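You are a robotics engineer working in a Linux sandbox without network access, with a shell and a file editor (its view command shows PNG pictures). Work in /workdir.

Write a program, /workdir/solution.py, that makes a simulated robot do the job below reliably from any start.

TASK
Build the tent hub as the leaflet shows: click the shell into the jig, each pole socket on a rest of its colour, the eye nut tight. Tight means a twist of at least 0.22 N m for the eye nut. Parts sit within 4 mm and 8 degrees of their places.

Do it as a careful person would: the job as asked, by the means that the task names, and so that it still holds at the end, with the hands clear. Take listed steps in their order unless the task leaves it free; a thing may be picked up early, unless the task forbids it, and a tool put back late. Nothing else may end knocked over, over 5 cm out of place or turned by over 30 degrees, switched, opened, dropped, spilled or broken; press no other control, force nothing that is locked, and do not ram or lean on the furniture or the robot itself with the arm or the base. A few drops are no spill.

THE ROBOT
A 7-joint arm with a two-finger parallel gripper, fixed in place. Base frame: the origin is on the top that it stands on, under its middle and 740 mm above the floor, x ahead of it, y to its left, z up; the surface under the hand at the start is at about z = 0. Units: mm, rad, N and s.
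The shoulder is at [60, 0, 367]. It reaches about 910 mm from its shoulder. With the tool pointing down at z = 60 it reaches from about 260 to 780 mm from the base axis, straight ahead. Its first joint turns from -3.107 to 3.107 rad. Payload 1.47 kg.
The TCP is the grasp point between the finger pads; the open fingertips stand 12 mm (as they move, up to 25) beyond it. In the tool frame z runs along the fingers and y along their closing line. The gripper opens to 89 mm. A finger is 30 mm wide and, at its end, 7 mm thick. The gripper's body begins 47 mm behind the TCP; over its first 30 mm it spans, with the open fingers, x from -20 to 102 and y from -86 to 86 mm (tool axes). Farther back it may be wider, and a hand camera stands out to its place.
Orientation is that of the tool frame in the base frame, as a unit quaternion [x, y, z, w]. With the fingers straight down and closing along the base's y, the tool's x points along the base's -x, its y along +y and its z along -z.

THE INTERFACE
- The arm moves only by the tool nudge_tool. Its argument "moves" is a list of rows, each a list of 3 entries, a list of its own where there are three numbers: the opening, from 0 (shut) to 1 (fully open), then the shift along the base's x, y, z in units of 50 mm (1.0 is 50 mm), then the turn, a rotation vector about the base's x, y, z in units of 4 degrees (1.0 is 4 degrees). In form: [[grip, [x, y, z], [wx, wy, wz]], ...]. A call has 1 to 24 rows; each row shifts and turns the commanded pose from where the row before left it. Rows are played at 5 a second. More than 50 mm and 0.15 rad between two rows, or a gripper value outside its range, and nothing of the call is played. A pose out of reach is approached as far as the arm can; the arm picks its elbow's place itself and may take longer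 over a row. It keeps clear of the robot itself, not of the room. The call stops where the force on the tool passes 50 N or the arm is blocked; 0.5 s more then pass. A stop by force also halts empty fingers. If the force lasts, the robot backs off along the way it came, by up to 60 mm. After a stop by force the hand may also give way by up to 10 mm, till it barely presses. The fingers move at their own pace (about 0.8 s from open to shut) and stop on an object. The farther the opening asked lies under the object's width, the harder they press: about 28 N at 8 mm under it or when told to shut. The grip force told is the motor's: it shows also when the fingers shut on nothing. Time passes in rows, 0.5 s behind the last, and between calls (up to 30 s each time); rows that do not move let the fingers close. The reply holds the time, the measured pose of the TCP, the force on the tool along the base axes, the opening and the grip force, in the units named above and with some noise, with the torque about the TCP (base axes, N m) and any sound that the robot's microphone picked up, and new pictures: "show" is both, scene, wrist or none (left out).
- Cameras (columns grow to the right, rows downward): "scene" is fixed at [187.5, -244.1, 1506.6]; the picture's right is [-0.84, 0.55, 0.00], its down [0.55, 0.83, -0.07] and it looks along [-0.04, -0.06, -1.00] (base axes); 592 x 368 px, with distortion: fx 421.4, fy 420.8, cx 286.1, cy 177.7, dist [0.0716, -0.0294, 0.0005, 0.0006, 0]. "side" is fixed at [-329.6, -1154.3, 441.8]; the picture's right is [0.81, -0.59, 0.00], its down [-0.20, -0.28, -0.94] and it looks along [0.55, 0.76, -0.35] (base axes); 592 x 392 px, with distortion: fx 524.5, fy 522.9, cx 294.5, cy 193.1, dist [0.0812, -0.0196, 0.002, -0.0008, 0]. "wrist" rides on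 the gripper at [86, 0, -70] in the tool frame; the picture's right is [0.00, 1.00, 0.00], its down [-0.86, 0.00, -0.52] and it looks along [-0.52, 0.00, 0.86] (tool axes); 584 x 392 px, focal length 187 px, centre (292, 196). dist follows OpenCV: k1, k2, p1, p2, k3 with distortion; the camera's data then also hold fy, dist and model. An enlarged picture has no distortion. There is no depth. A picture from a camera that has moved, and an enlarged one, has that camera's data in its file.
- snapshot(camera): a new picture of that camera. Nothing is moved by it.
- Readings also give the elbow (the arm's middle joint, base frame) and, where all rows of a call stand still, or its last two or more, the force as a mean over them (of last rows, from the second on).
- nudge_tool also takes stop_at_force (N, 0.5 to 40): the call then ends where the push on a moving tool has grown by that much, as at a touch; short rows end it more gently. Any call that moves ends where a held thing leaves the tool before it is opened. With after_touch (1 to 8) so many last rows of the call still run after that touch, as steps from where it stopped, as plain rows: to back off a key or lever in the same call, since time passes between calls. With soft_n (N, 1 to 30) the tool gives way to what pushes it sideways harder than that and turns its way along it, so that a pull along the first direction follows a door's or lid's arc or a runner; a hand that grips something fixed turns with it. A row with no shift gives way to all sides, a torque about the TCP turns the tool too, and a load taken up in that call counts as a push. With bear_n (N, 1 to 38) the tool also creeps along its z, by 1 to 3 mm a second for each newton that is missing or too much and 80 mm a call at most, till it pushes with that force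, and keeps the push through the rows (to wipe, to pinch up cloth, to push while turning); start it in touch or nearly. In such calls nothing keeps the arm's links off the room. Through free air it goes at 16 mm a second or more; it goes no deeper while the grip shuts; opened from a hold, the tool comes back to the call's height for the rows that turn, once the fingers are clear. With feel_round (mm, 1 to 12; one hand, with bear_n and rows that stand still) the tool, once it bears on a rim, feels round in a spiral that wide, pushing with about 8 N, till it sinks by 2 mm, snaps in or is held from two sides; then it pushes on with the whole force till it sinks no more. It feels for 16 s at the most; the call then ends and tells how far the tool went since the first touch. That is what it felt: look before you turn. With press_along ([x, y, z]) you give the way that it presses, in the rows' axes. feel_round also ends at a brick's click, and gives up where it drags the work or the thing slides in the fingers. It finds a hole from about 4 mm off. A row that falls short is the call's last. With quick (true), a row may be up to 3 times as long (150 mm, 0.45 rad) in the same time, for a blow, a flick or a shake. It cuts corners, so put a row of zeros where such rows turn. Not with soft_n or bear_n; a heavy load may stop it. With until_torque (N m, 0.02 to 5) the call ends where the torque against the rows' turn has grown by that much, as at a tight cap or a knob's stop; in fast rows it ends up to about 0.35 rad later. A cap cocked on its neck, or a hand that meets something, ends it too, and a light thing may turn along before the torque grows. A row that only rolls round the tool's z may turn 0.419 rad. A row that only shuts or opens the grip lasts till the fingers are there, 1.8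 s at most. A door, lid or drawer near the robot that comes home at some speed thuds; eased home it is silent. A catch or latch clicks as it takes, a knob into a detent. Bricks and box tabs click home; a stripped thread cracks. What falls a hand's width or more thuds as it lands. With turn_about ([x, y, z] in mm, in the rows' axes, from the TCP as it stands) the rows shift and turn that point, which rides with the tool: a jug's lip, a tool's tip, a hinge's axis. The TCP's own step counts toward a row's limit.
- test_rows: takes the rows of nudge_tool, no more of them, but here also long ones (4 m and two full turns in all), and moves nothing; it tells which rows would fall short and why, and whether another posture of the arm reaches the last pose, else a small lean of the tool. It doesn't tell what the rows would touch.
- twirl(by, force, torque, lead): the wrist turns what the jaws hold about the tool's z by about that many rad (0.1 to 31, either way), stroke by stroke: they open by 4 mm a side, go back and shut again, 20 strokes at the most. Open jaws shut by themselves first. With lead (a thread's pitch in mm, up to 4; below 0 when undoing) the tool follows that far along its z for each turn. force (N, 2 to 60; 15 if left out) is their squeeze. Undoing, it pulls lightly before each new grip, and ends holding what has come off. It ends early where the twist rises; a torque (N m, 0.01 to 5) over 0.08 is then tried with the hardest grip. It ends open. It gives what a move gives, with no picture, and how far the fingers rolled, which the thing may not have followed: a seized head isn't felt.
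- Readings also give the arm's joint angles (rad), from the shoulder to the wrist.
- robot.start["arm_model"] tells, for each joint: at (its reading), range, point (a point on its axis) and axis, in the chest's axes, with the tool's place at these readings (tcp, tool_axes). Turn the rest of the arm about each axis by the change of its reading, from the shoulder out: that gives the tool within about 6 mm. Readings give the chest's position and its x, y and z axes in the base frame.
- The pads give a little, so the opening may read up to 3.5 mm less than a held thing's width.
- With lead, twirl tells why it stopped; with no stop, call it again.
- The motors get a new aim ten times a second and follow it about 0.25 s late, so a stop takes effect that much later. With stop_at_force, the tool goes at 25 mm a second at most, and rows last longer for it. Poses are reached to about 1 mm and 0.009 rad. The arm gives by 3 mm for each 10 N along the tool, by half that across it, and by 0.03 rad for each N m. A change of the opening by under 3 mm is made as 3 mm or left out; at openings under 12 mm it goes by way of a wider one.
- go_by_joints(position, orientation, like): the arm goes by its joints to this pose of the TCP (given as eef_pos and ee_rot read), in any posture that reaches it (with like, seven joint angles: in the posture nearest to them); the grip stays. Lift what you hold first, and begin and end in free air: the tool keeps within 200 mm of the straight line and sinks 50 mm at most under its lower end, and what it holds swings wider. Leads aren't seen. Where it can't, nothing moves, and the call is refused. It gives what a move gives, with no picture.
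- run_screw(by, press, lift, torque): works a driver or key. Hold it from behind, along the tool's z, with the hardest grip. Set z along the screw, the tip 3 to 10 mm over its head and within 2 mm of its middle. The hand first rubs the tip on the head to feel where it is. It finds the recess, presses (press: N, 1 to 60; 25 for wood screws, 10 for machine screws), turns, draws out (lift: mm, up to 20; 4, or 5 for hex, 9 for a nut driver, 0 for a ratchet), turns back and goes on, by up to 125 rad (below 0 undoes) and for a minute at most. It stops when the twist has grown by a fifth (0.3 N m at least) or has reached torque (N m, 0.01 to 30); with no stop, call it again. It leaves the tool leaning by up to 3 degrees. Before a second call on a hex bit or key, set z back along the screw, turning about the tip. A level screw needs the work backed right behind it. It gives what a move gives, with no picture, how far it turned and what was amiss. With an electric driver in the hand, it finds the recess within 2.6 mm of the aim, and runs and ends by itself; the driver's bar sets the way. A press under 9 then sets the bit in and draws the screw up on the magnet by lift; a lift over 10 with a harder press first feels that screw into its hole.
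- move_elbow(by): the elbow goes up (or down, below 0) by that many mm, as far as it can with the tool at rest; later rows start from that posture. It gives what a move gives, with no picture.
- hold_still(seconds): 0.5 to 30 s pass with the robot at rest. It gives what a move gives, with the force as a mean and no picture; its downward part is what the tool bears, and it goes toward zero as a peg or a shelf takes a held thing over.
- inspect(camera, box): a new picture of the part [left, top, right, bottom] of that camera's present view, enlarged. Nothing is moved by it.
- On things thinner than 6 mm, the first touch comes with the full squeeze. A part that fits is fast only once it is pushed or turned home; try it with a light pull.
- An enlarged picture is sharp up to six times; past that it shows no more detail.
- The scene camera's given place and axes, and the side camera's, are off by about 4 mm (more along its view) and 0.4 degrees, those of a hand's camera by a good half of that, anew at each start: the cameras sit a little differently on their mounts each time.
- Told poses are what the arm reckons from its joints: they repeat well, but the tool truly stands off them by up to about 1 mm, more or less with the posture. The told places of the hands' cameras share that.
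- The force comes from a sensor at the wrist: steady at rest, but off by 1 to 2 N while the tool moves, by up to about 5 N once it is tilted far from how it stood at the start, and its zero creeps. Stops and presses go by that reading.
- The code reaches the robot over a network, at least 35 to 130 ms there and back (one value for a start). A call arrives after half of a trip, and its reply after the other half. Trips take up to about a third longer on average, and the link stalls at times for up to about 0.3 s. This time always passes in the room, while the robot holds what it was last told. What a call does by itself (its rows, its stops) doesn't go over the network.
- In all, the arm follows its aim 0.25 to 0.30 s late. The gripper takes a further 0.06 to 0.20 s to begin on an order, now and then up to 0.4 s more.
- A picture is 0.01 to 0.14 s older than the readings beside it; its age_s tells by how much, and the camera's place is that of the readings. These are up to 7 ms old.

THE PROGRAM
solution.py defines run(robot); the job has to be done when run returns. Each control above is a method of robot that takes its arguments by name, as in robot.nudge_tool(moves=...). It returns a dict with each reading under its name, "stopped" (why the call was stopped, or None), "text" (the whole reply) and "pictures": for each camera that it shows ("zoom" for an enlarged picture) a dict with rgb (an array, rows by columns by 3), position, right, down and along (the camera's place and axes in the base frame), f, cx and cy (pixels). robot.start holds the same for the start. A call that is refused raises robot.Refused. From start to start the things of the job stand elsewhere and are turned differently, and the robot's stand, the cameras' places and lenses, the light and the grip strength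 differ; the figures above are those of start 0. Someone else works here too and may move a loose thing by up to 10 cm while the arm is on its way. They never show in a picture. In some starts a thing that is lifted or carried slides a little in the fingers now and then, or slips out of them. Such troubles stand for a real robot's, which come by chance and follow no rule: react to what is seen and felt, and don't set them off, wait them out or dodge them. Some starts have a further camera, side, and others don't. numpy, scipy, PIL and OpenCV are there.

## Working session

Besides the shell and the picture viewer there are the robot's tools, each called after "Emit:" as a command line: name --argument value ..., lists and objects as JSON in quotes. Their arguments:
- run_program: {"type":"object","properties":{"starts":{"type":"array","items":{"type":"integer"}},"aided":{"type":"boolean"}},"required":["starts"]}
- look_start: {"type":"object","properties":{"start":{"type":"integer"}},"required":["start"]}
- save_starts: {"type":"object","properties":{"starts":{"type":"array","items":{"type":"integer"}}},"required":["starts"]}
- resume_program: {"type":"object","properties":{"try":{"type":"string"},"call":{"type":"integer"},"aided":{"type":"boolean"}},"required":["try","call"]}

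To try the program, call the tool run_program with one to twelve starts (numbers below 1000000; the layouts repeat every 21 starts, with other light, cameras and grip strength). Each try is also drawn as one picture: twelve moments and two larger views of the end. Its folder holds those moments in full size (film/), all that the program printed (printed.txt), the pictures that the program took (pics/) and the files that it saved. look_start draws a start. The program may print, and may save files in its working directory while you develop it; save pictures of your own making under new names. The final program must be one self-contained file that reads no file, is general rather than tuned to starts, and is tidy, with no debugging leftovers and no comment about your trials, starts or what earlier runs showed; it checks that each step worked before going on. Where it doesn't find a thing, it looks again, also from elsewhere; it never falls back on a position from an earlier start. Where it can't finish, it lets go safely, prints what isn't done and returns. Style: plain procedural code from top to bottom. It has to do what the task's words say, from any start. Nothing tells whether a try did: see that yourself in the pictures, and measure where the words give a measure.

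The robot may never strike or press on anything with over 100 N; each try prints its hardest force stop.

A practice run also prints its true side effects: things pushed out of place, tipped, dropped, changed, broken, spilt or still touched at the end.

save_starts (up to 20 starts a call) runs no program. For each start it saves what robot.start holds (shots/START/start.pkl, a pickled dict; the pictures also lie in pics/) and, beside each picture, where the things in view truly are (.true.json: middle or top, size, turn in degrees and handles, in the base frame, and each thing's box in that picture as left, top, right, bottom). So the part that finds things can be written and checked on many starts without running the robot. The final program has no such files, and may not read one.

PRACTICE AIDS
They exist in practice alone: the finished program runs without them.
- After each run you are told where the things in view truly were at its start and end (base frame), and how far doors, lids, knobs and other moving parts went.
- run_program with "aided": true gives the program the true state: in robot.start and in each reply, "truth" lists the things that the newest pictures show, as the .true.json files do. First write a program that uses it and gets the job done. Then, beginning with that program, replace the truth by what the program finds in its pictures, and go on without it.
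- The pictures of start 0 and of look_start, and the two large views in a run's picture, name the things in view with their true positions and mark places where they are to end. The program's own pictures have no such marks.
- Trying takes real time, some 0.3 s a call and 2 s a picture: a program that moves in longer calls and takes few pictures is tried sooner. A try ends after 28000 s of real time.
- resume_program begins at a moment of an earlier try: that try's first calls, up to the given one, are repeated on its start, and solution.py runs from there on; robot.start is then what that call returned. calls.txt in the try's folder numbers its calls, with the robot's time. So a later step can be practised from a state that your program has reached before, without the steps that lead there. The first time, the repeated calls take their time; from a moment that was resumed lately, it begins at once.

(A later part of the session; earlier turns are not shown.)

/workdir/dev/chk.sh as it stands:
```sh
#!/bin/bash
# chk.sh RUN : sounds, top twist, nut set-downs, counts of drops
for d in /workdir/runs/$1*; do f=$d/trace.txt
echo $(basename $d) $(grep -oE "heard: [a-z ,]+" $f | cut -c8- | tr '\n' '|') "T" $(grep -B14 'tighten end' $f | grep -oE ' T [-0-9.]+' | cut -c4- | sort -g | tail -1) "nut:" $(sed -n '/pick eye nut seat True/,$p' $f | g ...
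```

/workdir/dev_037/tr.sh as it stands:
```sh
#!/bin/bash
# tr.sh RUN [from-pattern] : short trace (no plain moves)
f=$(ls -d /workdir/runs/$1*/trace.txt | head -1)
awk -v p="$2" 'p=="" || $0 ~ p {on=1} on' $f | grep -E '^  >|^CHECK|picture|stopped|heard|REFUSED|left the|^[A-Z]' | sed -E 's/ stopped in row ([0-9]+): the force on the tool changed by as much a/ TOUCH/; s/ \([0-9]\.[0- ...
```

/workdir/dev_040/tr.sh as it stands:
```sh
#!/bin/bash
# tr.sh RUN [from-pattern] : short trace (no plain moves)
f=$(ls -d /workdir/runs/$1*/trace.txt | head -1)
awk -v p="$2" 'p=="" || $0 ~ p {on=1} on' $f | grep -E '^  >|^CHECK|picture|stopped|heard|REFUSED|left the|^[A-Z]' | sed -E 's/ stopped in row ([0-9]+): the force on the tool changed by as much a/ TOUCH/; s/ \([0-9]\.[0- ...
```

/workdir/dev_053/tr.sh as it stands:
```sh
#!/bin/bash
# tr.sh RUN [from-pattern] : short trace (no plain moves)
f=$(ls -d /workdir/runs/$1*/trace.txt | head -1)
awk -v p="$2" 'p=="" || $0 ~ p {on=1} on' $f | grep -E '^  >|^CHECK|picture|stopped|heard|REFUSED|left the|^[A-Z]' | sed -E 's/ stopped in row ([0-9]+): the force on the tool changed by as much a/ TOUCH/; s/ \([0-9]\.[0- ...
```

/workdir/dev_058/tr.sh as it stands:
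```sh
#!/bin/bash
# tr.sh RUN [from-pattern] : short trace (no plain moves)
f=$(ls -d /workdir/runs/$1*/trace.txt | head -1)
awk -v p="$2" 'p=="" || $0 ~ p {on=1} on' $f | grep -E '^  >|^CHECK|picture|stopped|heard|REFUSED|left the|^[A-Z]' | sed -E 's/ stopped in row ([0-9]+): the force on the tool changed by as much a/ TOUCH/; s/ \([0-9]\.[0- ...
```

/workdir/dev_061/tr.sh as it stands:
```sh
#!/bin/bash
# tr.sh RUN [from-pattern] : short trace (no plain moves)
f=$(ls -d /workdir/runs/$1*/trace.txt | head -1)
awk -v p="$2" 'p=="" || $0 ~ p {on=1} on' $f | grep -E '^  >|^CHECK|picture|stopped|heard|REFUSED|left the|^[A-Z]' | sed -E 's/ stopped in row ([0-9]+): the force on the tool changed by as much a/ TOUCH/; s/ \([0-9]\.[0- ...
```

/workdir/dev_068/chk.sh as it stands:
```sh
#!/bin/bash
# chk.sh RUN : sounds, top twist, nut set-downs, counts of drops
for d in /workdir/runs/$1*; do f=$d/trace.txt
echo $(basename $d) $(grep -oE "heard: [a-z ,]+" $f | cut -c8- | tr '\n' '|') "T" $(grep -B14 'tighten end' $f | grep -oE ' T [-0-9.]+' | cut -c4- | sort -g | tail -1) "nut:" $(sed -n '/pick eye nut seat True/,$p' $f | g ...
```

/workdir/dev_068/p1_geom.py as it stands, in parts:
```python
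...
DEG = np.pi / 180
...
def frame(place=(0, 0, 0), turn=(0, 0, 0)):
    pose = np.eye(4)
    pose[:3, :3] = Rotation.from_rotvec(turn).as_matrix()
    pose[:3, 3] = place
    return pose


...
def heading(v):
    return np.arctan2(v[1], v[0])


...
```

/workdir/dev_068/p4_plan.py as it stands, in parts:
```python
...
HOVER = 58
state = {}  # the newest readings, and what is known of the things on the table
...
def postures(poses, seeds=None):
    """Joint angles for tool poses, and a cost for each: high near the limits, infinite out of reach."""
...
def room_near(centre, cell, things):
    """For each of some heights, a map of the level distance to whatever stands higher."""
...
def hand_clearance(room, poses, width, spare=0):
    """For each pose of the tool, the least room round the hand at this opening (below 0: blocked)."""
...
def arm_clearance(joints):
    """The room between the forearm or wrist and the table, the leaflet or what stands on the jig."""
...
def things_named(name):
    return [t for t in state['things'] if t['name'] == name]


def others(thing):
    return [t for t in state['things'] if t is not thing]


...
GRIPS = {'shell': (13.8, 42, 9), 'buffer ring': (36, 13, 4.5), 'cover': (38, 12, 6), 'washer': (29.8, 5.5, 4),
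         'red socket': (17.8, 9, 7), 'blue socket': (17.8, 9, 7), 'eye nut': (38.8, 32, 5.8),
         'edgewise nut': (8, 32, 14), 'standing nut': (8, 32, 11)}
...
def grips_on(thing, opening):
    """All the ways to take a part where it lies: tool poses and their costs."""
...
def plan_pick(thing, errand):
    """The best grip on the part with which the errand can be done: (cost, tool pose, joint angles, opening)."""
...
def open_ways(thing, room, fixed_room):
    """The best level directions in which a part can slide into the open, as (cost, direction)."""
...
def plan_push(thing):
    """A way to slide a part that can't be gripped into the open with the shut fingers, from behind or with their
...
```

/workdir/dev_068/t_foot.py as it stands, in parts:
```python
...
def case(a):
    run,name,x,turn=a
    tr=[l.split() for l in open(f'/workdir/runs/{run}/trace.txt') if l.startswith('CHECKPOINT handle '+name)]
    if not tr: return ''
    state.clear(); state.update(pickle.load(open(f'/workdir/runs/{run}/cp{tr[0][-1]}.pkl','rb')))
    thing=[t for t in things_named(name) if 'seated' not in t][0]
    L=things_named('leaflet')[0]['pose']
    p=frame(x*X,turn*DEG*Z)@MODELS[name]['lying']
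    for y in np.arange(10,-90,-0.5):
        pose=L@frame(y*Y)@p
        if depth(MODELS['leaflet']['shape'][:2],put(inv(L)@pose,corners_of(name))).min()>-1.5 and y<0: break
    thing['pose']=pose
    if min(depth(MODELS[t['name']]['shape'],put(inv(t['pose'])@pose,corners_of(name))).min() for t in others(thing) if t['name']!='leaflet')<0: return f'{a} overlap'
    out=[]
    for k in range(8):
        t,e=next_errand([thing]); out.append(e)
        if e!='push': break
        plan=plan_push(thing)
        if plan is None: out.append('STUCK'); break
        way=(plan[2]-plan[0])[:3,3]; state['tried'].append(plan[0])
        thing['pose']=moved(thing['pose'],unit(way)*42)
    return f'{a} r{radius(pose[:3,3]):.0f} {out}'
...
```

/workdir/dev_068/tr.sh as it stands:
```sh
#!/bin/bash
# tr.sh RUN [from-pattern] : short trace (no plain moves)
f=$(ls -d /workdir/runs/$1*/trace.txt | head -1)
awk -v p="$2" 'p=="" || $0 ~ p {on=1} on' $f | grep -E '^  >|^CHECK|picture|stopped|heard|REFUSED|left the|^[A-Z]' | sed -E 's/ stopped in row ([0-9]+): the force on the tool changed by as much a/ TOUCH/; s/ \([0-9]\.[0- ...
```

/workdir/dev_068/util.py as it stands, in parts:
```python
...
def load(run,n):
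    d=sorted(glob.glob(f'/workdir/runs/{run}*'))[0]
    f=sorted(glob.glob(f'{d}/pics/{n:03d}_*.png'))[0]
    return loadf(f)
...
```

Emit:
run_program --starts '[190,191,192,193,194,195,196,197,198,199,200,201]'

```text
start 190: the program ran to its end; ended at 862 s after 470 calls; force stops 0; side effects: none; picture: runs/072_start190/film.png
truly, at the start (base frame, mm): buffer ring middle [621.0, -496.0, 9.0], turned -28.0 degrees; blue pole socket middle [130.0, 288.0, 9.0], turned 5.0 degrees; blue pole socket middle [316.0, -130.0, 9.0], turned 90.0 degrees; blue pole socket middle [288.0, 155.0, 17.0], turned -135.0 degrees; blue pole socket middle [267.0, -65.0, 9.0], turned 170.0 degrees; red pole socket middle [238.0, 160.0, 17.0], turned 45.0 degrees; red pole socket middle [468.0, 85.0, 9.0], turned 23.0 degrees; hub cover middle [697.0, -178.0, 9.0], turned -77.0 degrees; thick washer middle [836.0, -228.0, 4.0], turned -169.0 degrees; hub shell middle [376.0, -263.0, 33.0], turned -16.0 degrees; eye nut middle [673.0, -342.0, 9.0], turned -102.0 degrees; leaflet middle [699.0, 105.0, 133.0], turned -44.0 degrees; socket rest middle [283.0, 120.0, 9.0], turned -45.0 degrees
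truly, at the end (base frame, mm): buffer ring middle [488.0, -77.0, 26.0], turned 0.0 degrees; blue pole socket middle [537.0, -126.0, 26.0], turned -45.0 degrees; blue pole socket middle [440.0, -28.0, 26.0], turned 135.0 degrees; blue pole socket middle [556.0, -59.0, 26.0], turned 15.0 degrees; blue pole socket middle [507.0, -11.0, 26.0], turned 75.0 degrees; red pole socket middle [421.0, -96.0, 26.0], turned -165.0 degrees; red pole socket middle [470.0, -144.0, 26.0], turned -105.0 degrees; hub cover middle [488.0, -78.0, 45.0], turned -63.0 degrees; thick washer middle [489.0, -78.0, 58.0], turned -155.0 degrees; hub shell middle [488.0, -78.0, 38.0], turned 15.0 degrees; eye nut middle [488.0, -78.0, 88.0], turned 117.0 degrees; leaflet middle [699.0, 105.0, 133.0], turned -44.0 degrees; socket rest middle [283.0, 120.0, 9.0], turned -45.0 degrees
The tent hub is built and the eye nut is tight.

start 191: the program ran to its end; ended at 910 s after 487 calls; force stops 0; side effects: none; picture: runs/072_start191/film.png
truly, at the start (base frame, mm): buffer ring middle [603.0, -438.0, 9.0], turned 49.0 degrees; blue pole socket middle [302.0, 289.0, 9.0], turned -5.0 degrees; blue pole socket middle [410.0, 120.0, 9.0], turned -23.0 degrees; blue pole socket middle [198.0, -21.0, 9.0], turned -20.0 degrees; blue pole socket middle [363.0, 212.0, 9.0], turned -109.0 degrees; red pole socket middle [294.0, -196.0, 9.0], turned -57.0 degrees; red pole socket middle [64.0, 253.0, 9.0], turned -108.0 degrees; hub cover middle [798.0, -301.0, 9.0], turned 48.0 degrees; thick washer middle [449.0, -253.0, 4.0], turned -180.0 degrees; hub shell middle [638.0, -182.0, 33.0], turned -37.0 degrees; eye nut middle [544.0, -310.0, 9.0], turned -150.0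 degrees; leaflet middle [680.0, 135.0, 133.0], turned -53.0 degrees; socket rest middle [247.0, 156.0, 9.0], turned -45.0 degrees
truly, at the end (base frame, mm): buffer ring middle [453.0, -42.0, 26.0], turned 80.0 degrees; blue pole socket middle [501.0, -91.0, 26.0], turned -45.0 degrees; blue pole socket middle [520.0, -25.0, 26.0], turned 15.0 degrees; blue pole socket middle [469.0, 24.0, 26.0], turned 75.0 degrees; blue pole socket middle [404.0, 5.0, 26.0], turned 135.0 degrees; red pole socket middle [434.0, -109.0, 26.0], turned -105.0 degrees; red pole socket middle [385.0, -61.0, 26.0], turned -165.0 degrees; hub cover middle [453.0, -43.0, 45.0], turned 59.0 degrees; thick washer middle [453.0, -43.0, 58.0], turned -149.0 degrees; hub shell middle [453.0, -42.0, 38.0], turned -45.0 degrees; eye nut middle [453.0, -42.0, 88.0], turned -62.0 degrees; leaflet middle [680.0, 135.0, 133.0], turned -53.0 degrees; socket rest middle [247.0, 156.0, 9.0], turned -45.0 degrees
The tent hub is built and the eye nut is tight.

start 192: the program ran to its end; ended at 872 s after 474 calls; force stops 0; side effects: none; picture: runs/072_start192/film.png
truly, at the start (base frame, mm): buffer ring middle [685.0, -381.0, 9.0], turned -70.0 degrees; blue pole socket middle [74.0, 308.0, 9.0], turned -132.0 degrees; blue pole socket middle [248.0, 159.0, 17.0], turned -35.0 degrees; blue pole socket middle [276.0, 274.0, 9.0], turned 149.0 degrees; blue pole socket middle [412.0, 200.0, 9.0], turned -98.0 degrees; red pole socket middle [385.0, 341.0, 9.0], turned -112.0 degrees; red pole socket middle [242.0, -132.0, 9.0], turned 97.0 degrees; hub cover middle [739.0, -268.0, 9.0], turned 34.0 degrees; thick washer middle [489.0, -279.0, 4.0], turned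 26.0 degrees; hub shell middle [558.0, -148.0, 33.0], turned 108.0 degrees; eye nut middle [344.0, -224.0, 9.0], turned 154.0 degrees; leaflet middle [656.0, 199.0, 133.0], turned -49.0 degrees
truly, at the end (base frame, mm): buffer ring middle [417.0, -7.0, 26.0], turned -40.0 degrees; blue pole socket middle [467.0, -57.0, 26.0], turned -45.0 degrees; blue pole socket middle [483.0, 11.0, 26.0], turned 15.0 degrees; blue pole socket middle [435.0, 60.0, 26.0], turned 75.0 degrees; blue pole socket middle [369.0, 42.0, 26.0], turned 135.0 degrees; red pole socket middle [351.0, -25.0, 26.0], turned -165.0 degrees; red pole socket middle [399.0, -73.0, 26.0], turned -105.0 degrees; hub cover middle [418.0, -7.0, 45.0], turned 52.0 degrees; thick washer middle [418.0, -7.0, 58.0], turned 54.0 degrees; hub shell middle [417.0, -7.0, 38.0], turned 135.0 degrees; eye nut middle [417.0, -7.0, 88.0], turned -46.0 degrees; leaflet middle [656.0, 199.0, 133.0], turned -49.0 degrees; socket rest middle [212.0, 191.0, 9.0], turned -45.0 degrees
The tent hub is built and the eye nut is tight.

start 193: the program ran to its end; ended at 839 s after 420 calls; force stops 0; side effects: none; picture: runs/072_start193/film.png
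truly, at the start (base frame, mm): buffer ring middle [456.0, 136.0, 9.0], turned 1.0 degrees; blue pole socket middle [572.0, -583.0, 9.0], turned 152.0 degrees; blue pole socket middle [484.0, -422.0, 9.0], turned -111.0 degrees; blue pole socket middle [666.0, -199.0, 9.0], turned 70.0 degrees; blue pole socket middle [733.0, -250.0, 9.0], turned -130.0 degrees; red pole socket middle [580.0, -491.0, 9.0], turned -23.0 degrees; red pole socket middle [571.0, -327.0, 9.0], turned -117.0 degrees; hub cover middle [225.0, -102.0, 9.0], turned 21.0 degrees; thick washer middle [557.0, -59.0, 4.0], turned -97.0 degrees; hub shell middle [397.0, 24.0, 33.0], turned -128.0 degrees; eye nut middle [351.0, -154.0, 9.0], turned 122.0 degrees; leaflet middle [204.0, -413.0, 133.0], turned 133.0 degrees
truly, at the end (base frame, mm): buffer ring middle [467.0, -241.0, 26.0], turned -53.0 degrees; blue pole socket middle [418.0, -192.0, 26.0], turned 135.0 degrees; blue pole socket middle [449.0, -307.0, 26.0], turned -105.0 degrees; blue pole socket middle [515.0, -290.0, 26.0], turned -45.0 degrees; blue pole socket middle [733.0, -250.0, 9.0], turned -130.0 degrees; red pole socket middle [534.0, -223.0, 26.0], turned 15.0 degrees; red pole socket middle [485.0, -174.0, 26.0], turned 75.0 degrees; hub cover middle [225.0, -102.0, 9.0], turned 21.0 degrees; thick washer middle [557.0, -59.0, 4.0], turned -97.0 degrees; hub shell middle [467.0, -241.0, 38.0], turned -165.0 degrees; eye nut middle [351.0, -154.0, 9.0], turned 122.0 degrees; socket rest middle [672.0, -439.0, 9.0], turned 135.0 degrees
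Stopped: the blue socket could not be fitted. Not done: red socket, blue socket, cover, washer, eye nut.

start 194: the program ran to its end; ended at 858 s after 444 calls; force stops 0; side effects: none; picture: runs/072_start194/film.png
truly, at the start (base frame, mm): buffer ring middle [11.0, -530.0, 9.0], turned -178.0 degrees; blue pole socket middle [395.0, 121.0, 17.0], turned -128.0 degrees; blue pole socket middle [644.0, 53.0, 9.0], turned -23.0 degrees; blue pole socket middle [417.0, -162.0, 9.0], turned 81.0 degrees; blue pole socket middle [532.0, 73.0, 9.0], turned -126.0 degrees; red pole socket middle [173.0, -4.0, 9.0], turned 21.0 degrees; red pole socket middle [338.0, 71.0, 17.0], turned -34.0 degrees; hub cover middle [-142.0, -423.0, 9.0], turned -13.0 degrees; thick washer middle [290.0, -330.0, 4.0], turned 69.0 degrees; hub shell middle [10.0, -252.0, 33.0], turned -83.0 degrees; eye nut middle [180.0, -438.0, 9.0], turned -74.0 degrees
truly, at the end (base frame, mm): buffer ring middle [240.0, -170.0, 26.0], turned -119.0 degrees; blue pole socket middle [309.0, -187.0, 26.0], turned -15.0 degrees; blue pole socket middle [259.0, -236.0, 26.0], turned -75.0 degrees; blue pole socket middle [290.0, -120.0, 26.0], turned 45.0 degrees; blue pole socket middle [191.0, -219.0, 26.0], turned -135.0 degrees; red pole socket middle [224.0, -104.0, 26.0], turned 105.0 degrees; red pole socket middle [175.0, -151.0, 26.0], turned 165.0 degrees; hub cover middle [241.0, -170.0, 45.0], turned 65.0 degrees; thick washer middle [240.0, -170.0, 58.0], turned 85.0 degrees; hub shell middle [240.0, -170.0, 38.0], turned -15.0 degrees; eye nut middle [240.0, -170.0, 88.0], turned 90.0 degrees; leaflet middle [490.0, -354.0, 133.0], turned -131.0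 degrees; socket rest middle [375.0, 118.0, 9.0], turned -124.0 degrees
The tent hub is built and the eye nut is tight.

start 195: the program ran to its end; ended at 989 s after 493 calls; force stops 0; side effects: none; picture: runs/072_start195/film.png
truly, at the start (base frame, mm): buffer ring middle [340.0, -245.0, 9.0], turned 107.0 degrees; blue pole socket middle [167.0, 258.0, 9.0], turned 18.0 degrees; blue pole socket middle [246.0, -198.0, 9.0], turned -160.0 degrees; blue pole socket middle [482.0, 48.0, 9.0], turned -46.0 degrees; blue pole socket middle [359.0, 173.0, 9.0], turned 145.0 degrees; red pole socket middle [238.0, 89.0, 17.0], turned 45.0 degrees; red pole socket middle [322.0, 4.0, 17.0], turned 45.0 degrees; hub cover middle [741.0, -476.0, 9.0], turned -134.0 degrees; thick washer middle [667.0, -414.0, 4.0], turned 58.0 degrees; hub shell middle [683.0, -229.0, 33.0], turned -106.0 degrees; eye nut middle [439.0, -356.0, 9.0], turned 11.0 degrees
truly, at the end (base frame, mm): buffer ring middle [488.0, -148.0, 26.0], turned 118.0 degrees; blue pole socket middle [554.0, -131.0, 26.0], turned 15.0 degrees; blue pole socket middle [438.0, -99.0, 26.0], turned 135.0 degrees; blue pole socket middle [537.0, -198.0, 26.0], turned -45.0 degrees; blue pole socket middle [507.0, -81.0, 26.0], turned 75.0 degrees; red pole socket middle [422.0, -167.0, 26.0], turned -165.0 degrees; red pole socket middle [470.0, -215.0, 26.0], turned -105.0 degrees; hub cover middle [488.0, -149.0, 45.0], turned -119.0 degrees; thick washer middle [488.0, -149.0, 58.0], turned 72.0 degrees; hub shell middle [488.0, -148.0, 38.0], turned -105.0 degrees; eye nut middle [488.0, -148.0, 88.0], turned -76.0 degrees; leaflet middle [780.0, -3.0, 133.0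], turned -46.0 degrees; socket rest middle [283.0, 50.0, 9.0], turned -45.0 degrees
The tent hub is built and the eye nut is tight.

start 196: the program ran to its end; ended at 779 s after 416 calls; force stops 0; side effects: none; picture: runs/072_start196/film.png
truly, at the start (base frame, mm): buffer ring middle [231.0, -599.0, 9.0], turned -99.0 degrees; blue pole socket middle [199.0, 229.0, 9.0], turned 37.0 degrees; blue pole socket middle [357.0, 1.0, 9.0], turned -118.0 degrees; blue pole socket middle [373.0, -113.0, 9.0], turned 136.0 degrees; blue pole socket middle [45.0, -228.0, 9.0], turned -68.0 degrees; red pole socket middle [231.0, 95.0, 17.0], turned 0.0 degrees; red pole socket middle [256.0, 17.0, 17.0], turned 86.0 degrees; hub cover middle [168.0, -731.0, 9.0], turned 117.0 degrees; thick washer middle [371.0, -571.0, 4.0], turned -5.0 degrees; hub shell middle [288.0, -439.0, 33.0], turned -176.0 degrees; eye nut middle [106.0, -577.0, 9.0], turned -72.0 degrees; leaflet middle [538.0, -201.0, 133.0], turned -91.0 degrees
truly, at the end (base frame, mm): buffer ring middle [240.0, -250.0, 26.0], turned -85.0 degrees; blue pole socket middle [240.0, -319.0, 26.0], turned -90.0 degrees; blue pole socket middle [299.0, -285.0, 26.0], turned -30.0 degrees; blue pole socket middle [300.0, -216.0, 26.0], turned 30.0 degrees; blue pole socket middle [240.0, -181.0, 26.0], turned 90.0 degrees; red pole socket middle [180.0, -284.0, 26.0], turned -150.0 degrees; red pole socket middle [180.0, -215.0, 26.0], turned 150.0 degrees; hub cover middle [240.0, -250.0, 45.0], turned 71.0 degrees; thick washer middle [240.0, -250.0, 58.0], turned 9.0 degrees; hub shell middle [240.0, -250.0, 38.0], turned -150.0 degrees; eye nut middle [240.0, -250.0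, 88.0], turned 73.0 degrees; leaflet middle [538.0, -201.0, 133.0], turned -91.0 degrees; socket rest middle [235.0, 35.0, 9.0], turned -90.0 degrees
The tent hub is built and the eye nut is tight.

start 197: the program ran to its end; ended at 812 s after 412 calls; force stops 0; side effects: none; picture: runs/072_start197/film.png
truly, at the start (base frame, mm): buffer ring middle [688.0, -466.0, 9.0], turned -32.0 degrees; blue pole socket middle [418.0, 137.0, 9.0], turned -90.0 degrees; blue pole socket middle [346.0, -169.0, 9.0], turned 160.0 degrees; blue pole socket middle [301.0, 96.0, 17.0], turned 45.0 degrees; blue pole socket middle [525.0, 71.0, 9.0], turned -22.0 degrees; red pole socket middle [273.0, 125.0, 17.0], turned 45.0 degrees; red pole socket middle [360.0, 236.0, 9.0], turned -3.0 degrees; hub cover middle [849.0, -247.0, 9.0], turned -80.0 degrees; thick washer middle [453.0, -424.0, 4.0], turned 56.0 degrees; hub shell middle [691.0, -197.0, 33.0], turned 58.0 degrees; eye nut middle [668.0, -338.0, 9.0], turned -116.0 degrees
truly, at the end (base frame, mm): buffer ring middle [523.0, -113.0, 26.0], turned -3.0 degrees; blue pole socket middle [541.0, -46.0, 26.0], turned 75.0 degrees; blue pole socket middle [474.0, -65.0, 26.0], turned 135.0 degrees; blue pole socket middle [590.0, -96.0, 26.0], turned 15.0 degrees; blue pole socket middle [572.0, -162.0, 26.0], turned -45.0 degrees; red pole socket middle [457.0, -132.0, 26.0], turned -165.0 degrees; red pole socket middle [506.0, -180.0, 26.0], turned -105.0 degrees; hub cover middle [523.0, -113.0, 45.0], turned -80.0 degrees; thick washer middle [524.0, -113.0, 58.0], turned 86.0 degrees; hub shell middle [523.0, -113.0, 38.0], turned 75.0 degrees; eye nut middle [523.0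, -113.0, 88.0], turned -60.0 degrees; leaflet middle [706.0, 121.0, 133.0], turned -40.0 degrees; socket rest middle [318.0, 85.0, 9.0], turned -45.0 degrees
The tent hub is built and the eye nut is tight.

start 198: the program ran to its end; ended at 909 s after 459 calls; force stops 0; side effects: none; picture: runs/072_start198/film.png
truly, at the start (base frame, mm): buffer ring middle [804.0, -174.0, 9.0], turned 3.0 degrees; blue pole socket middle [314.0, -102.0, 9.0], turned 178.0 degrees; blue pole socket middle [423.0, -23.0, 9.0], turned -123.0 degrees; blue pole socket middle [301.0, 96.0, 17.0], turned 45.0 degrees; blue pole socket middle [502.0, 105.0, 9.0], turned 38.0 degrees; red pole socket middle [403.0, 272.0, 9.0], turned -134.0 degrees; red pole socket middle [402.0, 140.0, 9.0], turned -15.0 degrees; hub cover middle [724.0, -312.0, 9.0], turned 144.0 degrees; thick washer middle [456.0, -280.0, 4.0], turned 48.0 degrees; hub shell middle [559.0, -441.0, 33.0], turned 85.0 degrees; eye nut middle [726.0, -86.0, 9.0], turned 26.0 degrees
truly, at the end (base frame, mm): buffer ring middle [523.0, -113.0, 26.0], turned -19.0 degrees; blue pole socket middle [474.0, -63.0, 26.0], turned 135.0 degrees; blue pole socket middle [572.0, -162.0, 26.0], turned -45.0 degrees; blue pole socket middle [542.0, -46.0, 26.0], turned 75.0 degrees; blue pole socket middle [591.0, -95.0, 26.0], turned 15.0 degrees; red pole socket middle [457.0, -131.0, 26.0], turned -165.0 degrees; red pole socket middle [506.0, -179.0, 26.0], turned -105.0 degrees; hub cover middle [524.0, -113.0, 45.0], turned 159.0 degrees; thick washer middle [524.0, -113.0, 58.0], turned 64.0 degrees; hub shell middle [523.0, -113.0, 38.0], turned 135.0 degrees; eye nut middle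 [523.0, -113.0, 88.0], turned 118.0 degrees; leaflet middle [762.0, 101.0, 133.0], turned -44.0 degrees; socket rest middle [318.0, 85.0, 9.0], turned -45.0 degrees
The tent hub is built and the eye nut is tight.

start 199: the program ran to its end; ended at 797 s after 437 calls; force stops 0; side effects: none; picture: runs/072_start199/film.png
truly, at the start (base frame, mm): buffer ring middle [558.0, -279.0, 9.0], turned -129.0 degrees; blue pole socket middle [166.0, 114.0, 17.0], turned 60.0 degrees; blue pole socket middle [484.0, 82.0, 9.0], turned -102.0 degrees; blue pole socket middle [235.0, 73.0, 17.0], turned 60.0 degrees; blue pole socket middle [395.0, 170.0, 9.0], turned 121.0 degrees; red pole socket middle [200.0, 94.0, 17.0], turned 60.0 degrees; red pole socket middle [348.0, -228.0, 9.0], turned 27.0 degrees; hub cover middle [708.0, -389.0, 9.0], turned 164.0 degrees; thick washer middle [424.0, -291.0, 4.0], turned 148.0 degrees; hub shell middle [730.0, -162.0, 33.0], turned -50.0 degrees; eye nut middle [840.0, -194.0, 9.0], turned -129.0 degrees; leaflet middle [689.0, 132.0, 133.0], turned -42.0 degrees; socket rest middle [254.0, 67.0, 9.0], turned -30.0 degrees
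truly, at the end (base frame, mm): buffer ring middle [523.0, -113.0, 26.0], turned -99.0 degrees; blue pole socket middle [474.0, -65.0, 26.0], turned 135.0 degrees; blue pole socket middle [571.0, -162.0, 26.0], turned -45.0 degrees; blue pole socket middle [591.0, -95.0, 26.0], turned 15.0 degrees; blue pole socket middle [540.0, -47.0, 26.0], turned 75.0 degrees; red pole socket middle [457.0, -132.0, 26.0], turned -165.0 degrees; red pole socket middle [506.0, -181.0, 26.0], turned -105.0 degrees; hub cover middle [524.0, -113.0, 45.0], turned 177.0 degrees; thick washer middle [524.0, -113.0, 58.0], turned 179.0 degrees; hub shell middle [523.0, -113.0, 38.0], turned -45.0 degrees; eye nut middle [523.0, -113.0, 88.0], turned -62.0 degrees; leaflet middle [689.0, 132.0, 133.0], turned -42.0 degrees; socket rest middle [253.0, 67.0, 9.0], turned -30.0 degrees
The tent hub is built and the eye nut is tight.

start 200: the program ran to its end; ended at 889 s after 457 calls; force stops 0; side effects: none; picture: runs/072_start200/film.png
truly, at the start (base frame, mm): buffer ring middle [766.0, -94.0, 9.0], turned -110.0 degrees; blue pole socket middle [314.0, 301.0, 9.0], turned -60.0 degrees; blue pole socket middle [279.0, -161.0, 9.0], turned -127.0 degrees; blue pole socket middle [283.0, -18.0, 9.0], turned -111.0 degrees; blue pole socket middle [259.0, 139.0, 17.0], turned 45.0 degrees; red pole socket middle [108.0, 318.0, 9.0], turned -159.0 degrees; red pole socket middle [524.0, 131.0, 9.0], turned -22.0 degrees; hub cover middle [432.0, -377.0, 9.0], turned 47.0 degrees; thick washer middle [539.0, -280.0, 4.0], turned 170.0 degrees; hub shell middle [662.0, -216.0, 33.0], turned -76.0 degrees; eye nut middle [373.0, -230.0, 9.0], turned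 64.0 degrees
truly, at the end (base frame, mm): buffer ring middle [452.0, -42.0, 26.0], turned -80.0 degrees; blue pole socket middle [404.0, 6.0, 26.0], turned 135.0 degrees; blue pole socket middle [502.0, -92.0, 26.0], turned -45.0 degrees; blue pole socket middle [470.0, 25.0, 26.0], turned 75.0 degrees; blue pole socket middle [519.0, -25.0, 26.0], turned 15.0 degrees; red pole socket middle [386.0, -60.0, 26.0], turned -165.0 degrees; red pole socket middle [435.0, -109.0, 26.0], turned -105.0 degrees; hub cover middle [452.0, -42.0, 45.0], turned 92.0 degrees; thick washer middle [452.0, -42.0, 58.0], turned -162.0 degrees; hub shell middle [453.0, -42.0, 38.0], turned -45.0 degrees; eye nut middle [453.0, -42.0, 88.0], turned -62.0 degrees; leaflet middle [684.0, 186.0, 133.0], turned -46.0 degrees; socket rest middle [247.0, 156.0, 9.0], turned -45.0 degrees
The tent hub is built and the eye nut is tight.

start 201: the program ran to its end; ended at 795 s after 421 calls; force stops 0; side effects: none; picture: runs/072_start201/film.png
truly, at the start (base frame, mm): buffer ring middle [806.0, -368.0, 9.0], turned 27.0 degrees; blue pole socket middle [209.0, 321.0, 9.0], turned -127.0 degrees; blue pole socket middle [289.0, -258.0, 9.0], turned -5.0 degrees; blue pole socket middle [237.0, -15.0, 17.0], turned -81.0 degrees; blue pole socket middle [303.0, -110.0, 9.0], turned 92.0 degrees; red pole socket middle [413.0, 122.0, 9.0], turned 150.0 degrees; red pole socket middle [301.0, 224.0, 9.0], turned 152.0 degrees; hub cover middle [462.0, -339.0, 9.0], turned 98.0 degrees; thick washer middle [724.0, -310.0, 4.0], turned 60.0 degrees; hub shell middle [640.0, -267.0, 33.0], turned 43.0 degrees; eye nut middle [510.0, -449.0, 9.0], turned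 -143.0 degrees; leaflet middle [702.0, 67.0, 133.0], turned -38.0 degrees; socket rest middle [225.0, 79.0, 9.0], turned -53.0 degrees
truly, at the end (base frame, mm): buffer ring middle [452.0, -113.0, 26.0], turned 42.0 degrees; blue pole socket middle [403.0, -64.0, 26.0], turned 135.0 degrees; blue pole socket middle [519.0, -95.0, 26.0], turned 15.0 degrees; blue pole socket middle [501.0, -161.0, 26.0], turned -45.0 degrees; blue pole socket middle [471.0, -46.0, 26.0], turned 75.0 degrees; red pole socket middle [435.0, -181.0, 26.0], turned -105.0 degrees; red pole socket middle [385.0, -132.0, 26.0], turned -165.0 degrees; hub cover middle [453.0, -113.0, 45.0], turned 129.0 degrees; thick washer middle [453.0, -113.0, 58.0], turned 74.0 degrees; hub shell middle [453.0, -113.0, 38.0], turned 75.0 degrees; eye nut middle [453.0, -113.0, 88.0], turned -63.0 degrees; leaflet middle [702.0, 67.0, 133.0], turned -38.0 degrees; socket rest middle [225.0, 79.0, 9.0], turned -53.0 degrees
The tent hub is built and the eye nut is tight.
```

```bash
cd /workdir; cp final_070.py solution.py; dev/chk.sh 072; python3 dev/t_catch.py | grep '^072'
```

```text
072_start190 snap| T 0.39 nut: 7.7 | lost: red | pushes 0
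072_start191 snap| T 0.35 nut: 8.3 | lost: buffer blue | pushes 0
072_start192 snap| T 0.34 nut: 8.1 | lost: cover | pushes 0
072_start193 snap| T nut: | lost: shell blue | pushes 19
072_start194 snap| T 0.34 nut: 8.0 | lost: | pushes 0
072_start195 snap| T 0.37 nut: 9.2 | lost: blue eye | pushes 0
072_start196 snap| T 0.34 nut: 7.4 | lost: | pushes 0
072_start197 snap| T 0.34 nut: 8.8 | lost: | pushes 0
072_start198 snap| T 0.34 nut: 7.8 | lost: | pushes 1
072_start199 snap| T 0.33 nut: 7.7 | lost: | pushes 0
072_start200 snap|thud | T 0.34 nut: 7.9 | lost: shell blue | pushes 0
072_start201 snap| T 0.37 nut: 7.8 | lost: | pushes 0
```

```bash
cd /workdir; grep -n CHECKPOINT runs/072_start193/trace.txt | tr '\n' ';' | sed 's/CHECKPOINT handle//g'; echo; W=190 dev/tr.sh 072_start193 'handle blue' | grep -vE 'examine_held|in_place' | head -70
```

```text
38: shell call 26;74: shell call 45;113: buffer ring call 75;146: red socket call 97;174: red socket call 113;189: red socket call 122;203: red socket call 131;244: blue socket call 153;273: blue socket call 171;300: blue socket call 187;329: blue socket call 206;349: blue socket call 219;369: blue socket call 232;389: blue socket call 245;409: blue socket call 258;429: blue socket call 271;449: blue socket call 284;469: blue socket call 297;489: blue socket call 310;509: blue socket call 323;529: blue socket call 336;549: blue socket call 349;569: blue socket call 362;589: blue socket call 375;609: blue socket call 388;629: blue socket call 401;649: blue socket call 414;
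CHECKPOINT handle blue socket call 153
  > plan_pick blue socket seat cost 2.6 [ 480.7 -426.2   27.3] tilt 0.0 yaw -111.5 op 29.8
[p35]   > refit blue socket q 0.50 [ 482.9 -423.     9. ] tilt 89.9 yaw -111.7 moved [ 0.3 -1.5 -0. ]
  > plan_pick blue socket seat cost 1.1 [ 481.  -427.7   27.3] tilt 0.0 yaw -111.7 op 29.8
  > pick blue socket seat True
168 nudge 13 {'stop_at_force': 4} t351 [ 447.7 -313.3   45. ] F [-0.4, 0.2, 0.6] T -0.01 w 18.1 18.0  stopped in row 13: the force on the tool changed by as much  
  > set_down left 1.4 part [ 448.7 -308.8   27.4] tilt 88.6 yaw -105.3 target [ 448.6 -308.8   26. ] tilt 88.5 yaw -105.3
  > plan_pick blue socket seat cost inf False op None
  > plan_pick blue socket seat cost 2.6 [ 667.  -194.2   27.4] tilt 0.0 yaw 70.5 op 29.8
  > plan_pick blue socket seat cost 4.5 [ 563.7 -579.7   31.1] tilt 21.0 yaw -27.6 op 29.8
CHECKPOINT handle blue socket call 171
  > plan_pick blue socket seat cost 2.6 [ 667.  -194.2   27.4] tilt 0.0 yaw 70.5 op 29.8
[p38]   > refit blue socket q 0.50 [ 665.2 -199.9    9. ] tilt 89.5 yaw 70.1 moved [-0.1 -0.9 -0. ]
  > refit blue socket q 0.53 [ 732.5 -252.     9. ] tilt 90.0 yaw -130.0 moved [ 0.1 -0.1  0. ]
  > plan_pick blue socket seat cost 1.1 [ 666.9 -195.2   27.4] tilt 0.0 yaw 70.1 op 29.8
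  > pick blue socket seat True
184 nudge 13 {'stop_at_force': 4} t380 [ 520.4 -294.5   45.5] F [-0.3, 0.4, 0.5] T 0.0 w 18.1 17.7  stopped in row 13: the force on the tool changed by as much  
  > set_down left 1.4 part [ 515.9 -291.6   27.4] tilt 88.5 yaw -45.2 target [ 515.3 -291.2   26. ] tilt 88.5 yaw -45.3
  > plan_pick blue socket seat cost inf False op None
  > plan_pick blue socket seat cost 4.5 [ 563.7 -579.7   31.1] tilt 21.0 yaw -27.6 op 29.8
CHECKPOINT handle blue socket call 187
  > plan_pick blue socket seat cost 4.5 [ 563.7 -579.7   31.1] tilt 21.0 yaw -27.6 op 29.8
[p41]   > refit blue socket q 0.40 [ 571.9 -584.     9. ] tilt 89.8 yaw 151.9 moved [ 0.8 -0.5  0. ]
  > plan_pick blue socket seat cost 3.0 [ 564.6 -580.1   31.1] tilt 21.0 yaw -28.1 op 29.8
  > pick blue socket seat True
203 nudge 13 {'stop_at_force': 4} t412 [ 412.7 -186.3   48.3] F [-0.1, 0.4, -0.7] T -0.02 w 18.1 18.8  stopped in row 13: the force on the tool changed by as much  
  > set_down left 0.6 part [ 418.1 -193.5   26.6] tilt 88.7 yaw 134.5 target [ 418.2 -193.2   26. ] tilt 88.5 yaw 134.7
  > plan_pick blue socket seat cost inf False op None
  > plan_pick blue socket shift cost inf False op None
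CHECKPOINT handle blue socket call 206
[p44]   > refit blue socket q 0.65 [ 732.3 -251.3    9. ] tilt 90.0 yaw -130.0 moved [-0.1  0.7 -0. ]
  > plan_pick blue socket shift cost inf False op None
  > plan_push blue socket None
[p45] [p46] [p47]   > locate blue socket mark 0.11 [ 732.5 -251.4    8.9] tilt 89.8 yaw -130.2
  > plan_pick blue socket seat cost inf False op None
  > plan_pick blue socket shift cost inf False op None
CHECKPOINT handle blue socket call 219
[p48]   > refit blue socket q 0.66 [ 732.5 -251.4    8.9] tilt 89.8 yaw -130.0 moved [-0.1  0.  -0. ]
  > plan_pick blue socket shift cost inf False op None
  > plan_push blue socket None
[p49] [p50] [p51]   > locate blue socket mark 0.12 [ 732.6 -251.4    8.9] tilt 89.6 yaw -130.3
  > plan_pick blue socket seat cost inf False op None
  > plan_pick blue socket shift cost inf False op None
CHECKPOINT handle blue socket call 232
[p52]   > refit blue socket q 0.66 [ 732.2 -251.3    8.9] tilt 89.5 yaw -130.1 moved [-0.3  0.1 -0. ]
  > plan_pick blue socket shift cost inf False op None
  > plan_push blue socket None
[p53] [p54] [p55]   > locate blue socket mark 0.11 [ 732.4 -251.2    8.9] tilt 89.5 yaw -130.3
  > plan_pick blue socket seat cost inf False op None
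  > plan_pick blue socket shift cost inf False op None
CHECKPOINT handle blue socket call 245
[p56]   > refit blue socket q 0.66 [ 732.6 -251.6    8.9] tilt 89.5 yaw -130.1 moved [ 0.2 -0.4 -0. ]
  > plan_pick blue socket shift cost inf False op None
  > plan_push blue socket None
[p57] [p58] [p59]   > locate blue socket mark 0.11 [ 732.3 -251.2    9.3] tilt 89.4 yaw -130.4
  > plan_pick blue socket seat cost inf False op None
  > plan_pick blue socket shift cost inf False op None
CHECKPOINT handle blue socket call 258
[p60]   > refit blue socket q 0.65 [ 732.4 -251.4    9.2] tilt 89.4 yaw -130.2 moved [ 0.1 -0.2 -0. ]
  > plan_pick blue socket shift cost inf False op None
  > plan_push blue socket None
[p61] [p62] [p63]   > locate blue socket mark 0.12 [ 732.4 -251.2    9. ] tilt 90.0 yaw -130.1
  > plan_pick blue socket seat cost inf False op None
  > plan_pick blue socket shift cost inf False op None
CHECKPOINT handle blue socket call 271
[p64]   > refit blue socket q 0.65 [ 732.2 -251.4    9. ] tilt 89.9 yaw -130.0 moved [-0.2 -0.2 -0. ]
  > plan_pick blue socket shift cost inf False op None
  > plan_push blue socket None
[p65] [p66] [p67]   > locate blue socket mark 0.10 [ 732.2 -251.1    9.1] tilt 89.6 yaw -130.3
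  > plan_pick blue socket seat cost inf False op None
```

View /workdir/runs/072_start193/film.png

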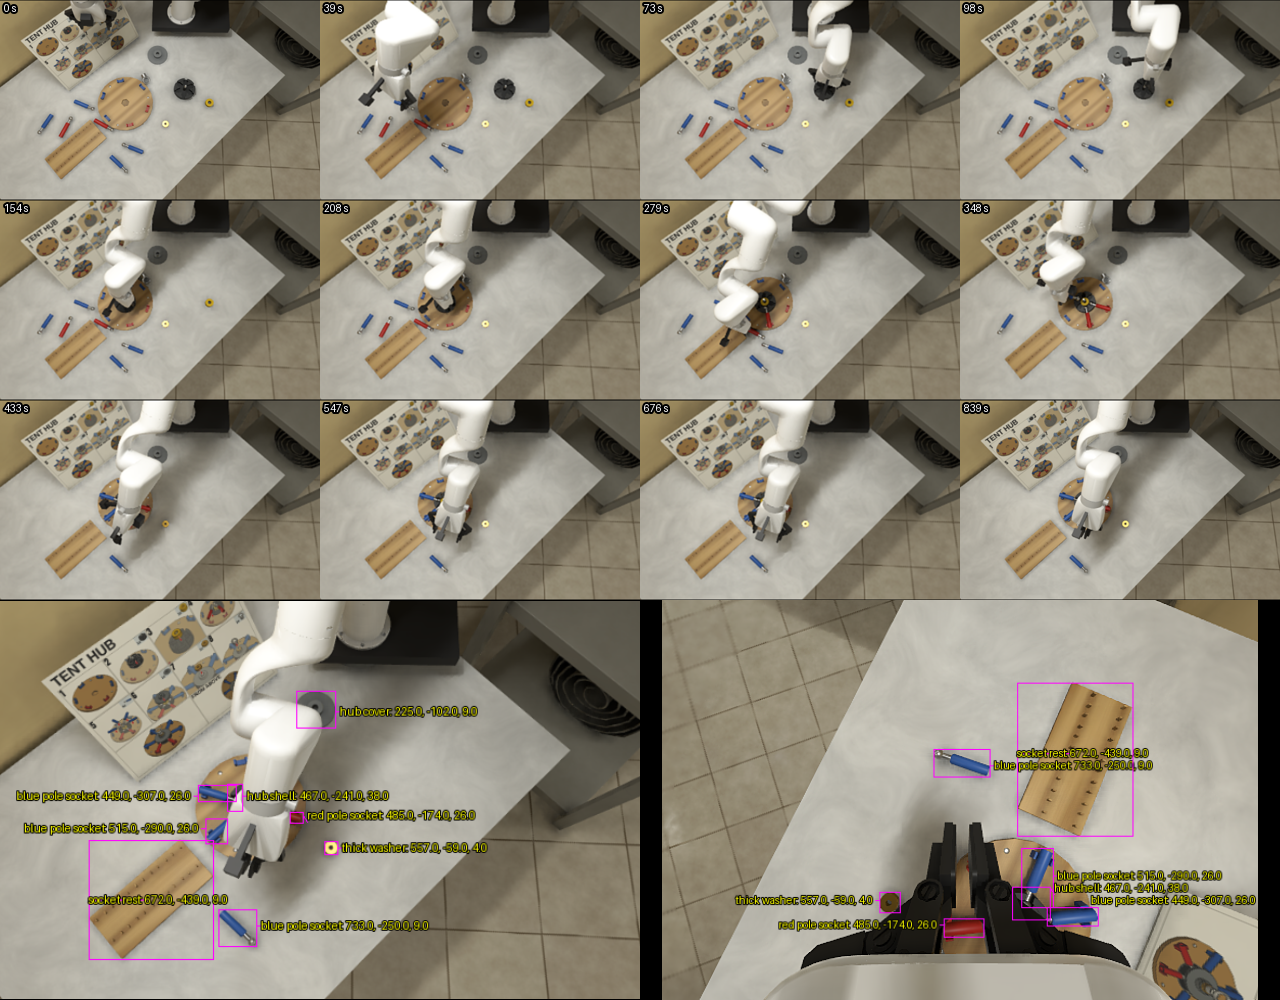

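```bash
cd /workdir; cat > dev/t_193.py <<'EOF'
import sys; sys.path.insert(0,'/workdir/dev')
import off
from off import *
state.update(pickle.load(open('/workdir/runs/072_start193/cp206.pkl','rb')))
for t in state['things']: print(t['name'],t['pose'][:3,3].round(), 'seated' in t, end='; ')
print('\nrefused',[r[:3,3].round() for r in state['refused']])
t=[t for t in things_named('blue socket') if 'seated' not in t][0]
room=room_near(t['pose'][:3,3],1,others(t))
poses,costs=grips_on(t,29.8)
free=hand_clearance(room,poses,29.8)
j,s=postures(poses); s2=postures(poses+(frame(HOVER*Z)-np.eye(4)),j)[1]
print(len(poses),'finite',np.isfinite(costs).sum(),'free',(free>=0).sum(),'reach',np.isfinite(s).sum(),'hover',np.isfinite(np.maximum(s,s2)).sum(),'all',(np.isfinite(costs+s+s2)&(free>=0)).sum(), 'arm',(arm_clearance(j)>=0).sum())
print(plan_pick(t,'shift')[0],plan_pick(t,'seat')[0])
fixed=room_near(t['pose'][:3,3],1,[u for u in others(t) if u['name'] not in GRIPS or u.get('seated')])
print([(round(c,1),round(heading(w)/DEG)) for c,w in open_ways(t,room,fixed)])
print(plan_push(t))
print(state['arm']['point'],state['arm']['at'], state['chest'][:3,3])
EOF
python3 dev/t_193.py; for r in runs/0[56]*_start{109,130,151,172}; do echo $r; grep -E 'plan_push|plan_pick blue socket.*\[ ?7[0-9][0-9]\.' $r/trace.txt | head -4 | cut -c1-180; done
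```

```text
stand [0. 0. 0.] False; leaflet [ 273. -347.   -0.] False; jig [ 467. -242.   -0.] False; socket rest [ 671. -440.   -0.] False; blue socket [ 732. -252.    9.] False; red socket [ 485. -176.   26.] True; blue socket [ 515. -291.   26.] True; red socket [ 534. -225.   26.] True; blue socket [ 418. -193.   26.] True; blue socket [ 449. -309.   26.] True; washer [557. -57.  -0.] False; buffer ring [ 467. -242.   18.] True; eye nut [ 329. -167.   15.] False; cover [ 224. -103.    0.] False; shell [ 467. -242.    4.] True; 
refused []
910 finite 910 free 0 reach 432 hover 432 all 0 arm 910
inf inf
[]
None
[[60.0, 0.0, 0.0], [60.0, 0.0, 0.0], [27.1, 71.3, 282.3], [52.8, 27.7, 296.3], [216.8, -262.0, 184.4], [216.8, -262.0, 184.4], [253.7, -328.4, 87.5]] [-1.139, -0.27122, 0.09547, 2.38778, 0.02985, 1.02381, 2.07869] [ -0.1  -0.2 367.1]
runs/058_start109
  > plan_push red socket ('[ 537.  -393.    34.8] tilt 0.0 yaw -117.1', array([ 548., -372.,   35.]), array([ 576., -337.,   35.])) (1.2s)
  > plan_push red socket ('[ 572.5 -333.5   38.9] tilt 0.0 yaw -25.9', array([ 579., -321.,   39.]), array([ 598., -280.,   39.])) (0.9s)
  > plan_pick blue socket seat cost 3.2 [ 728.1 -253.8   29. ] tilt 5.0 yaw 50.2 op 29.8 (0.8s)
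  > plan_pick blue socket seat cost 3.2 [ 728.4 -254.4   29. ] tilt 5.0 yaw 50.4 op 29.8 (1.0s)
runs/061_start130
  > plan_push red socket ('[ 537.7 -392.7   34.8] tilt 0.0 yaw -117.4', array([ 549., -371.,   35.]), array([ 577., -337.,   35.])) (1.1s)
  > plan_push red socket ('[ 573.3 -333.2   38.9] tilt 0.0 yaw -26.8', array([ 580., -321.,   39.]), array([ 600., -281.,   39.])) (1.2s)
  > plan_pick blue socket seat cost 3.2 [ 729.  -254.1   29.1] tilt 5.0 yaw 50.0 op 29.8 (0.9s)
  > plan_pick blue socket seat cost 3.2 [ 729.  -254.5   29.1] tilt 5.0 yaw 50.3 op 29.8 (0.9s)
runs/063_start151
  > plan_push red socket ('[ 537.3 -392.7   34.8] tilt 0.0 yaw -117.7', array([ 548., -371.,   35.]), array([ 577., -337.,   35.])) (1.3s)
  > plan_push red socket ('[ 574.1 -334.5   38.9] tilt 0.0 yaw -26.9', array([ 580., -322.,   39.]), array([ 601., -282.,   39.])) (1.2s)
  > plan_pick blue socket seat cost 3.2 [ 728.9 -254.    29.1] tilt 5.0 yaw 50.8 op 29.8 (0.9s)
  > plan_pick blue socket seat cost 3.2 [ 729.1 -254.8   29.1] tilt 5.0 yaw 50.2 op 29.8 (0.9s)
runs/068_start172
  > plan_push red socket ('[ 538.2 -391.6   34.8] tilt 0.0 yaw -117.4', array([ 549., -370.,   35.]), array([ 578., -336.,   35.])) (1.4s)
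  > plan_push red socket ('[ 574.6 -332.4   38.9] tilt 0.0 yaw -26.7', array([ 581., -320.,   39.]), array([ 601., -280.,   39.])) (1.6s)
  > plan_pick blue socket seat cost 3.2 [ 729.1 -252.7   29.1] tilt 5.0 yaw 50.1 op 29.8 (1.2s)
  > plan_pick blue socket seat cost 3.2 [ 729.4 -252.8   29.1] tilt 5.0 yaw 50.2 op 29.8 (1.2s)
```

```bash
cd /workdir; cat >> dev/t_193.py <<'EOF'
print('levels',room['levels'])
for u in others(t):
    r=room_near(t['pose'][:3,3],1,[u])
    print(u['name'],heading(u['pose'][:3,0])/DEG, hand_clearance(r,poses,29.8).max(), r['maps'][:,256,256].round()[:4])
print(room['maps'][:,256,256].round(), np.isnan(room['maps']).sum())
print(t['pose'])
EOF
python3 dev/t_193.py | tail -24
```

```text
inf inf
[]
None
[[60.0, 0.0, 0.0], [60.0, 0.0, 0.0], [27.1, 71.3, 282.3], [52.8, 27.7, 296.3], [216.8, -262.0, 184.4], [216.8, -262.0, 184.4], [253.7, -328.4, 87.5]] [-1.139, -0.27122, 0.09547, 2.38778, 0.02985, 1.02381, 2.07869] [ -0.1  -0.2 367.1]
levels [  0.    8.    8.5  12.   14.5  16.5  17.   17.5  18.5  20.   28.5  32.   32.5  33.5  34.5  35.5  36.   36.5  44.   56.   68.   80.   92.  104.  116.  128.  140.  170.  200.  230.  260. ]
stand 0.0 982.2512159151802 [  0. 999. 999. 999.]
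leaflet 132.87628429643658 982.2512159151802 [  0. 999. 999. 999.]
jig 14.720841774528656 124.10621164271923 [  0. 137. 158. 158.]
socket rest 134.08871736273798 -1.3557840848198326 [  0.   0. 151. 214.]
red socket -31.936587810113103 227.143592013813 [  0. 252. 252. 255.]
blue socket 134.72097386853144 185.24489938685986 [  0. 196. 196. 200.]
red socket -165.27902367022557 129.859900607563 [  0. 155. 155. 158.]
blue socket -45.27929031910912 982.2512159151802 [  0. 999. 999. 999.]
blue socket 74.7208393129208 982.2512159151802 [  0. 999. 999. 999.]
washer -0.4392777438959958 249.84252450893015 [  0. 243. 999. 999.]
buffer ring 14.720841774528656 220.67940024135206 [  0. 238. 238. 238.]
eye nut 123.15278615918132 982.2512159151802 [  0. 999. 999. 999.]
cover -5.052826256963083 982.2512159151802 [  0. 999. 999. 999.]
shell 14.720841774528656 192.02933005092237 [  0. 209. 209. 209.]
[  0.   0.   7. 137. 151. 151. 151. 155. 155. 155. 155. 156. 158. 158. 164. 195. 209. 209. 999. 999. 999. 999. 999. 999. 999. 999. 999. 999. 999. 999. 999. 999.] 0
[[  -0.      0.77   -0.64  732.45]
 [  -0.     -0.64   -0.77 -251.98]
 [  -1.      0.      0.      8.95]
 [   0.      0.      0.      1.  ]]
```

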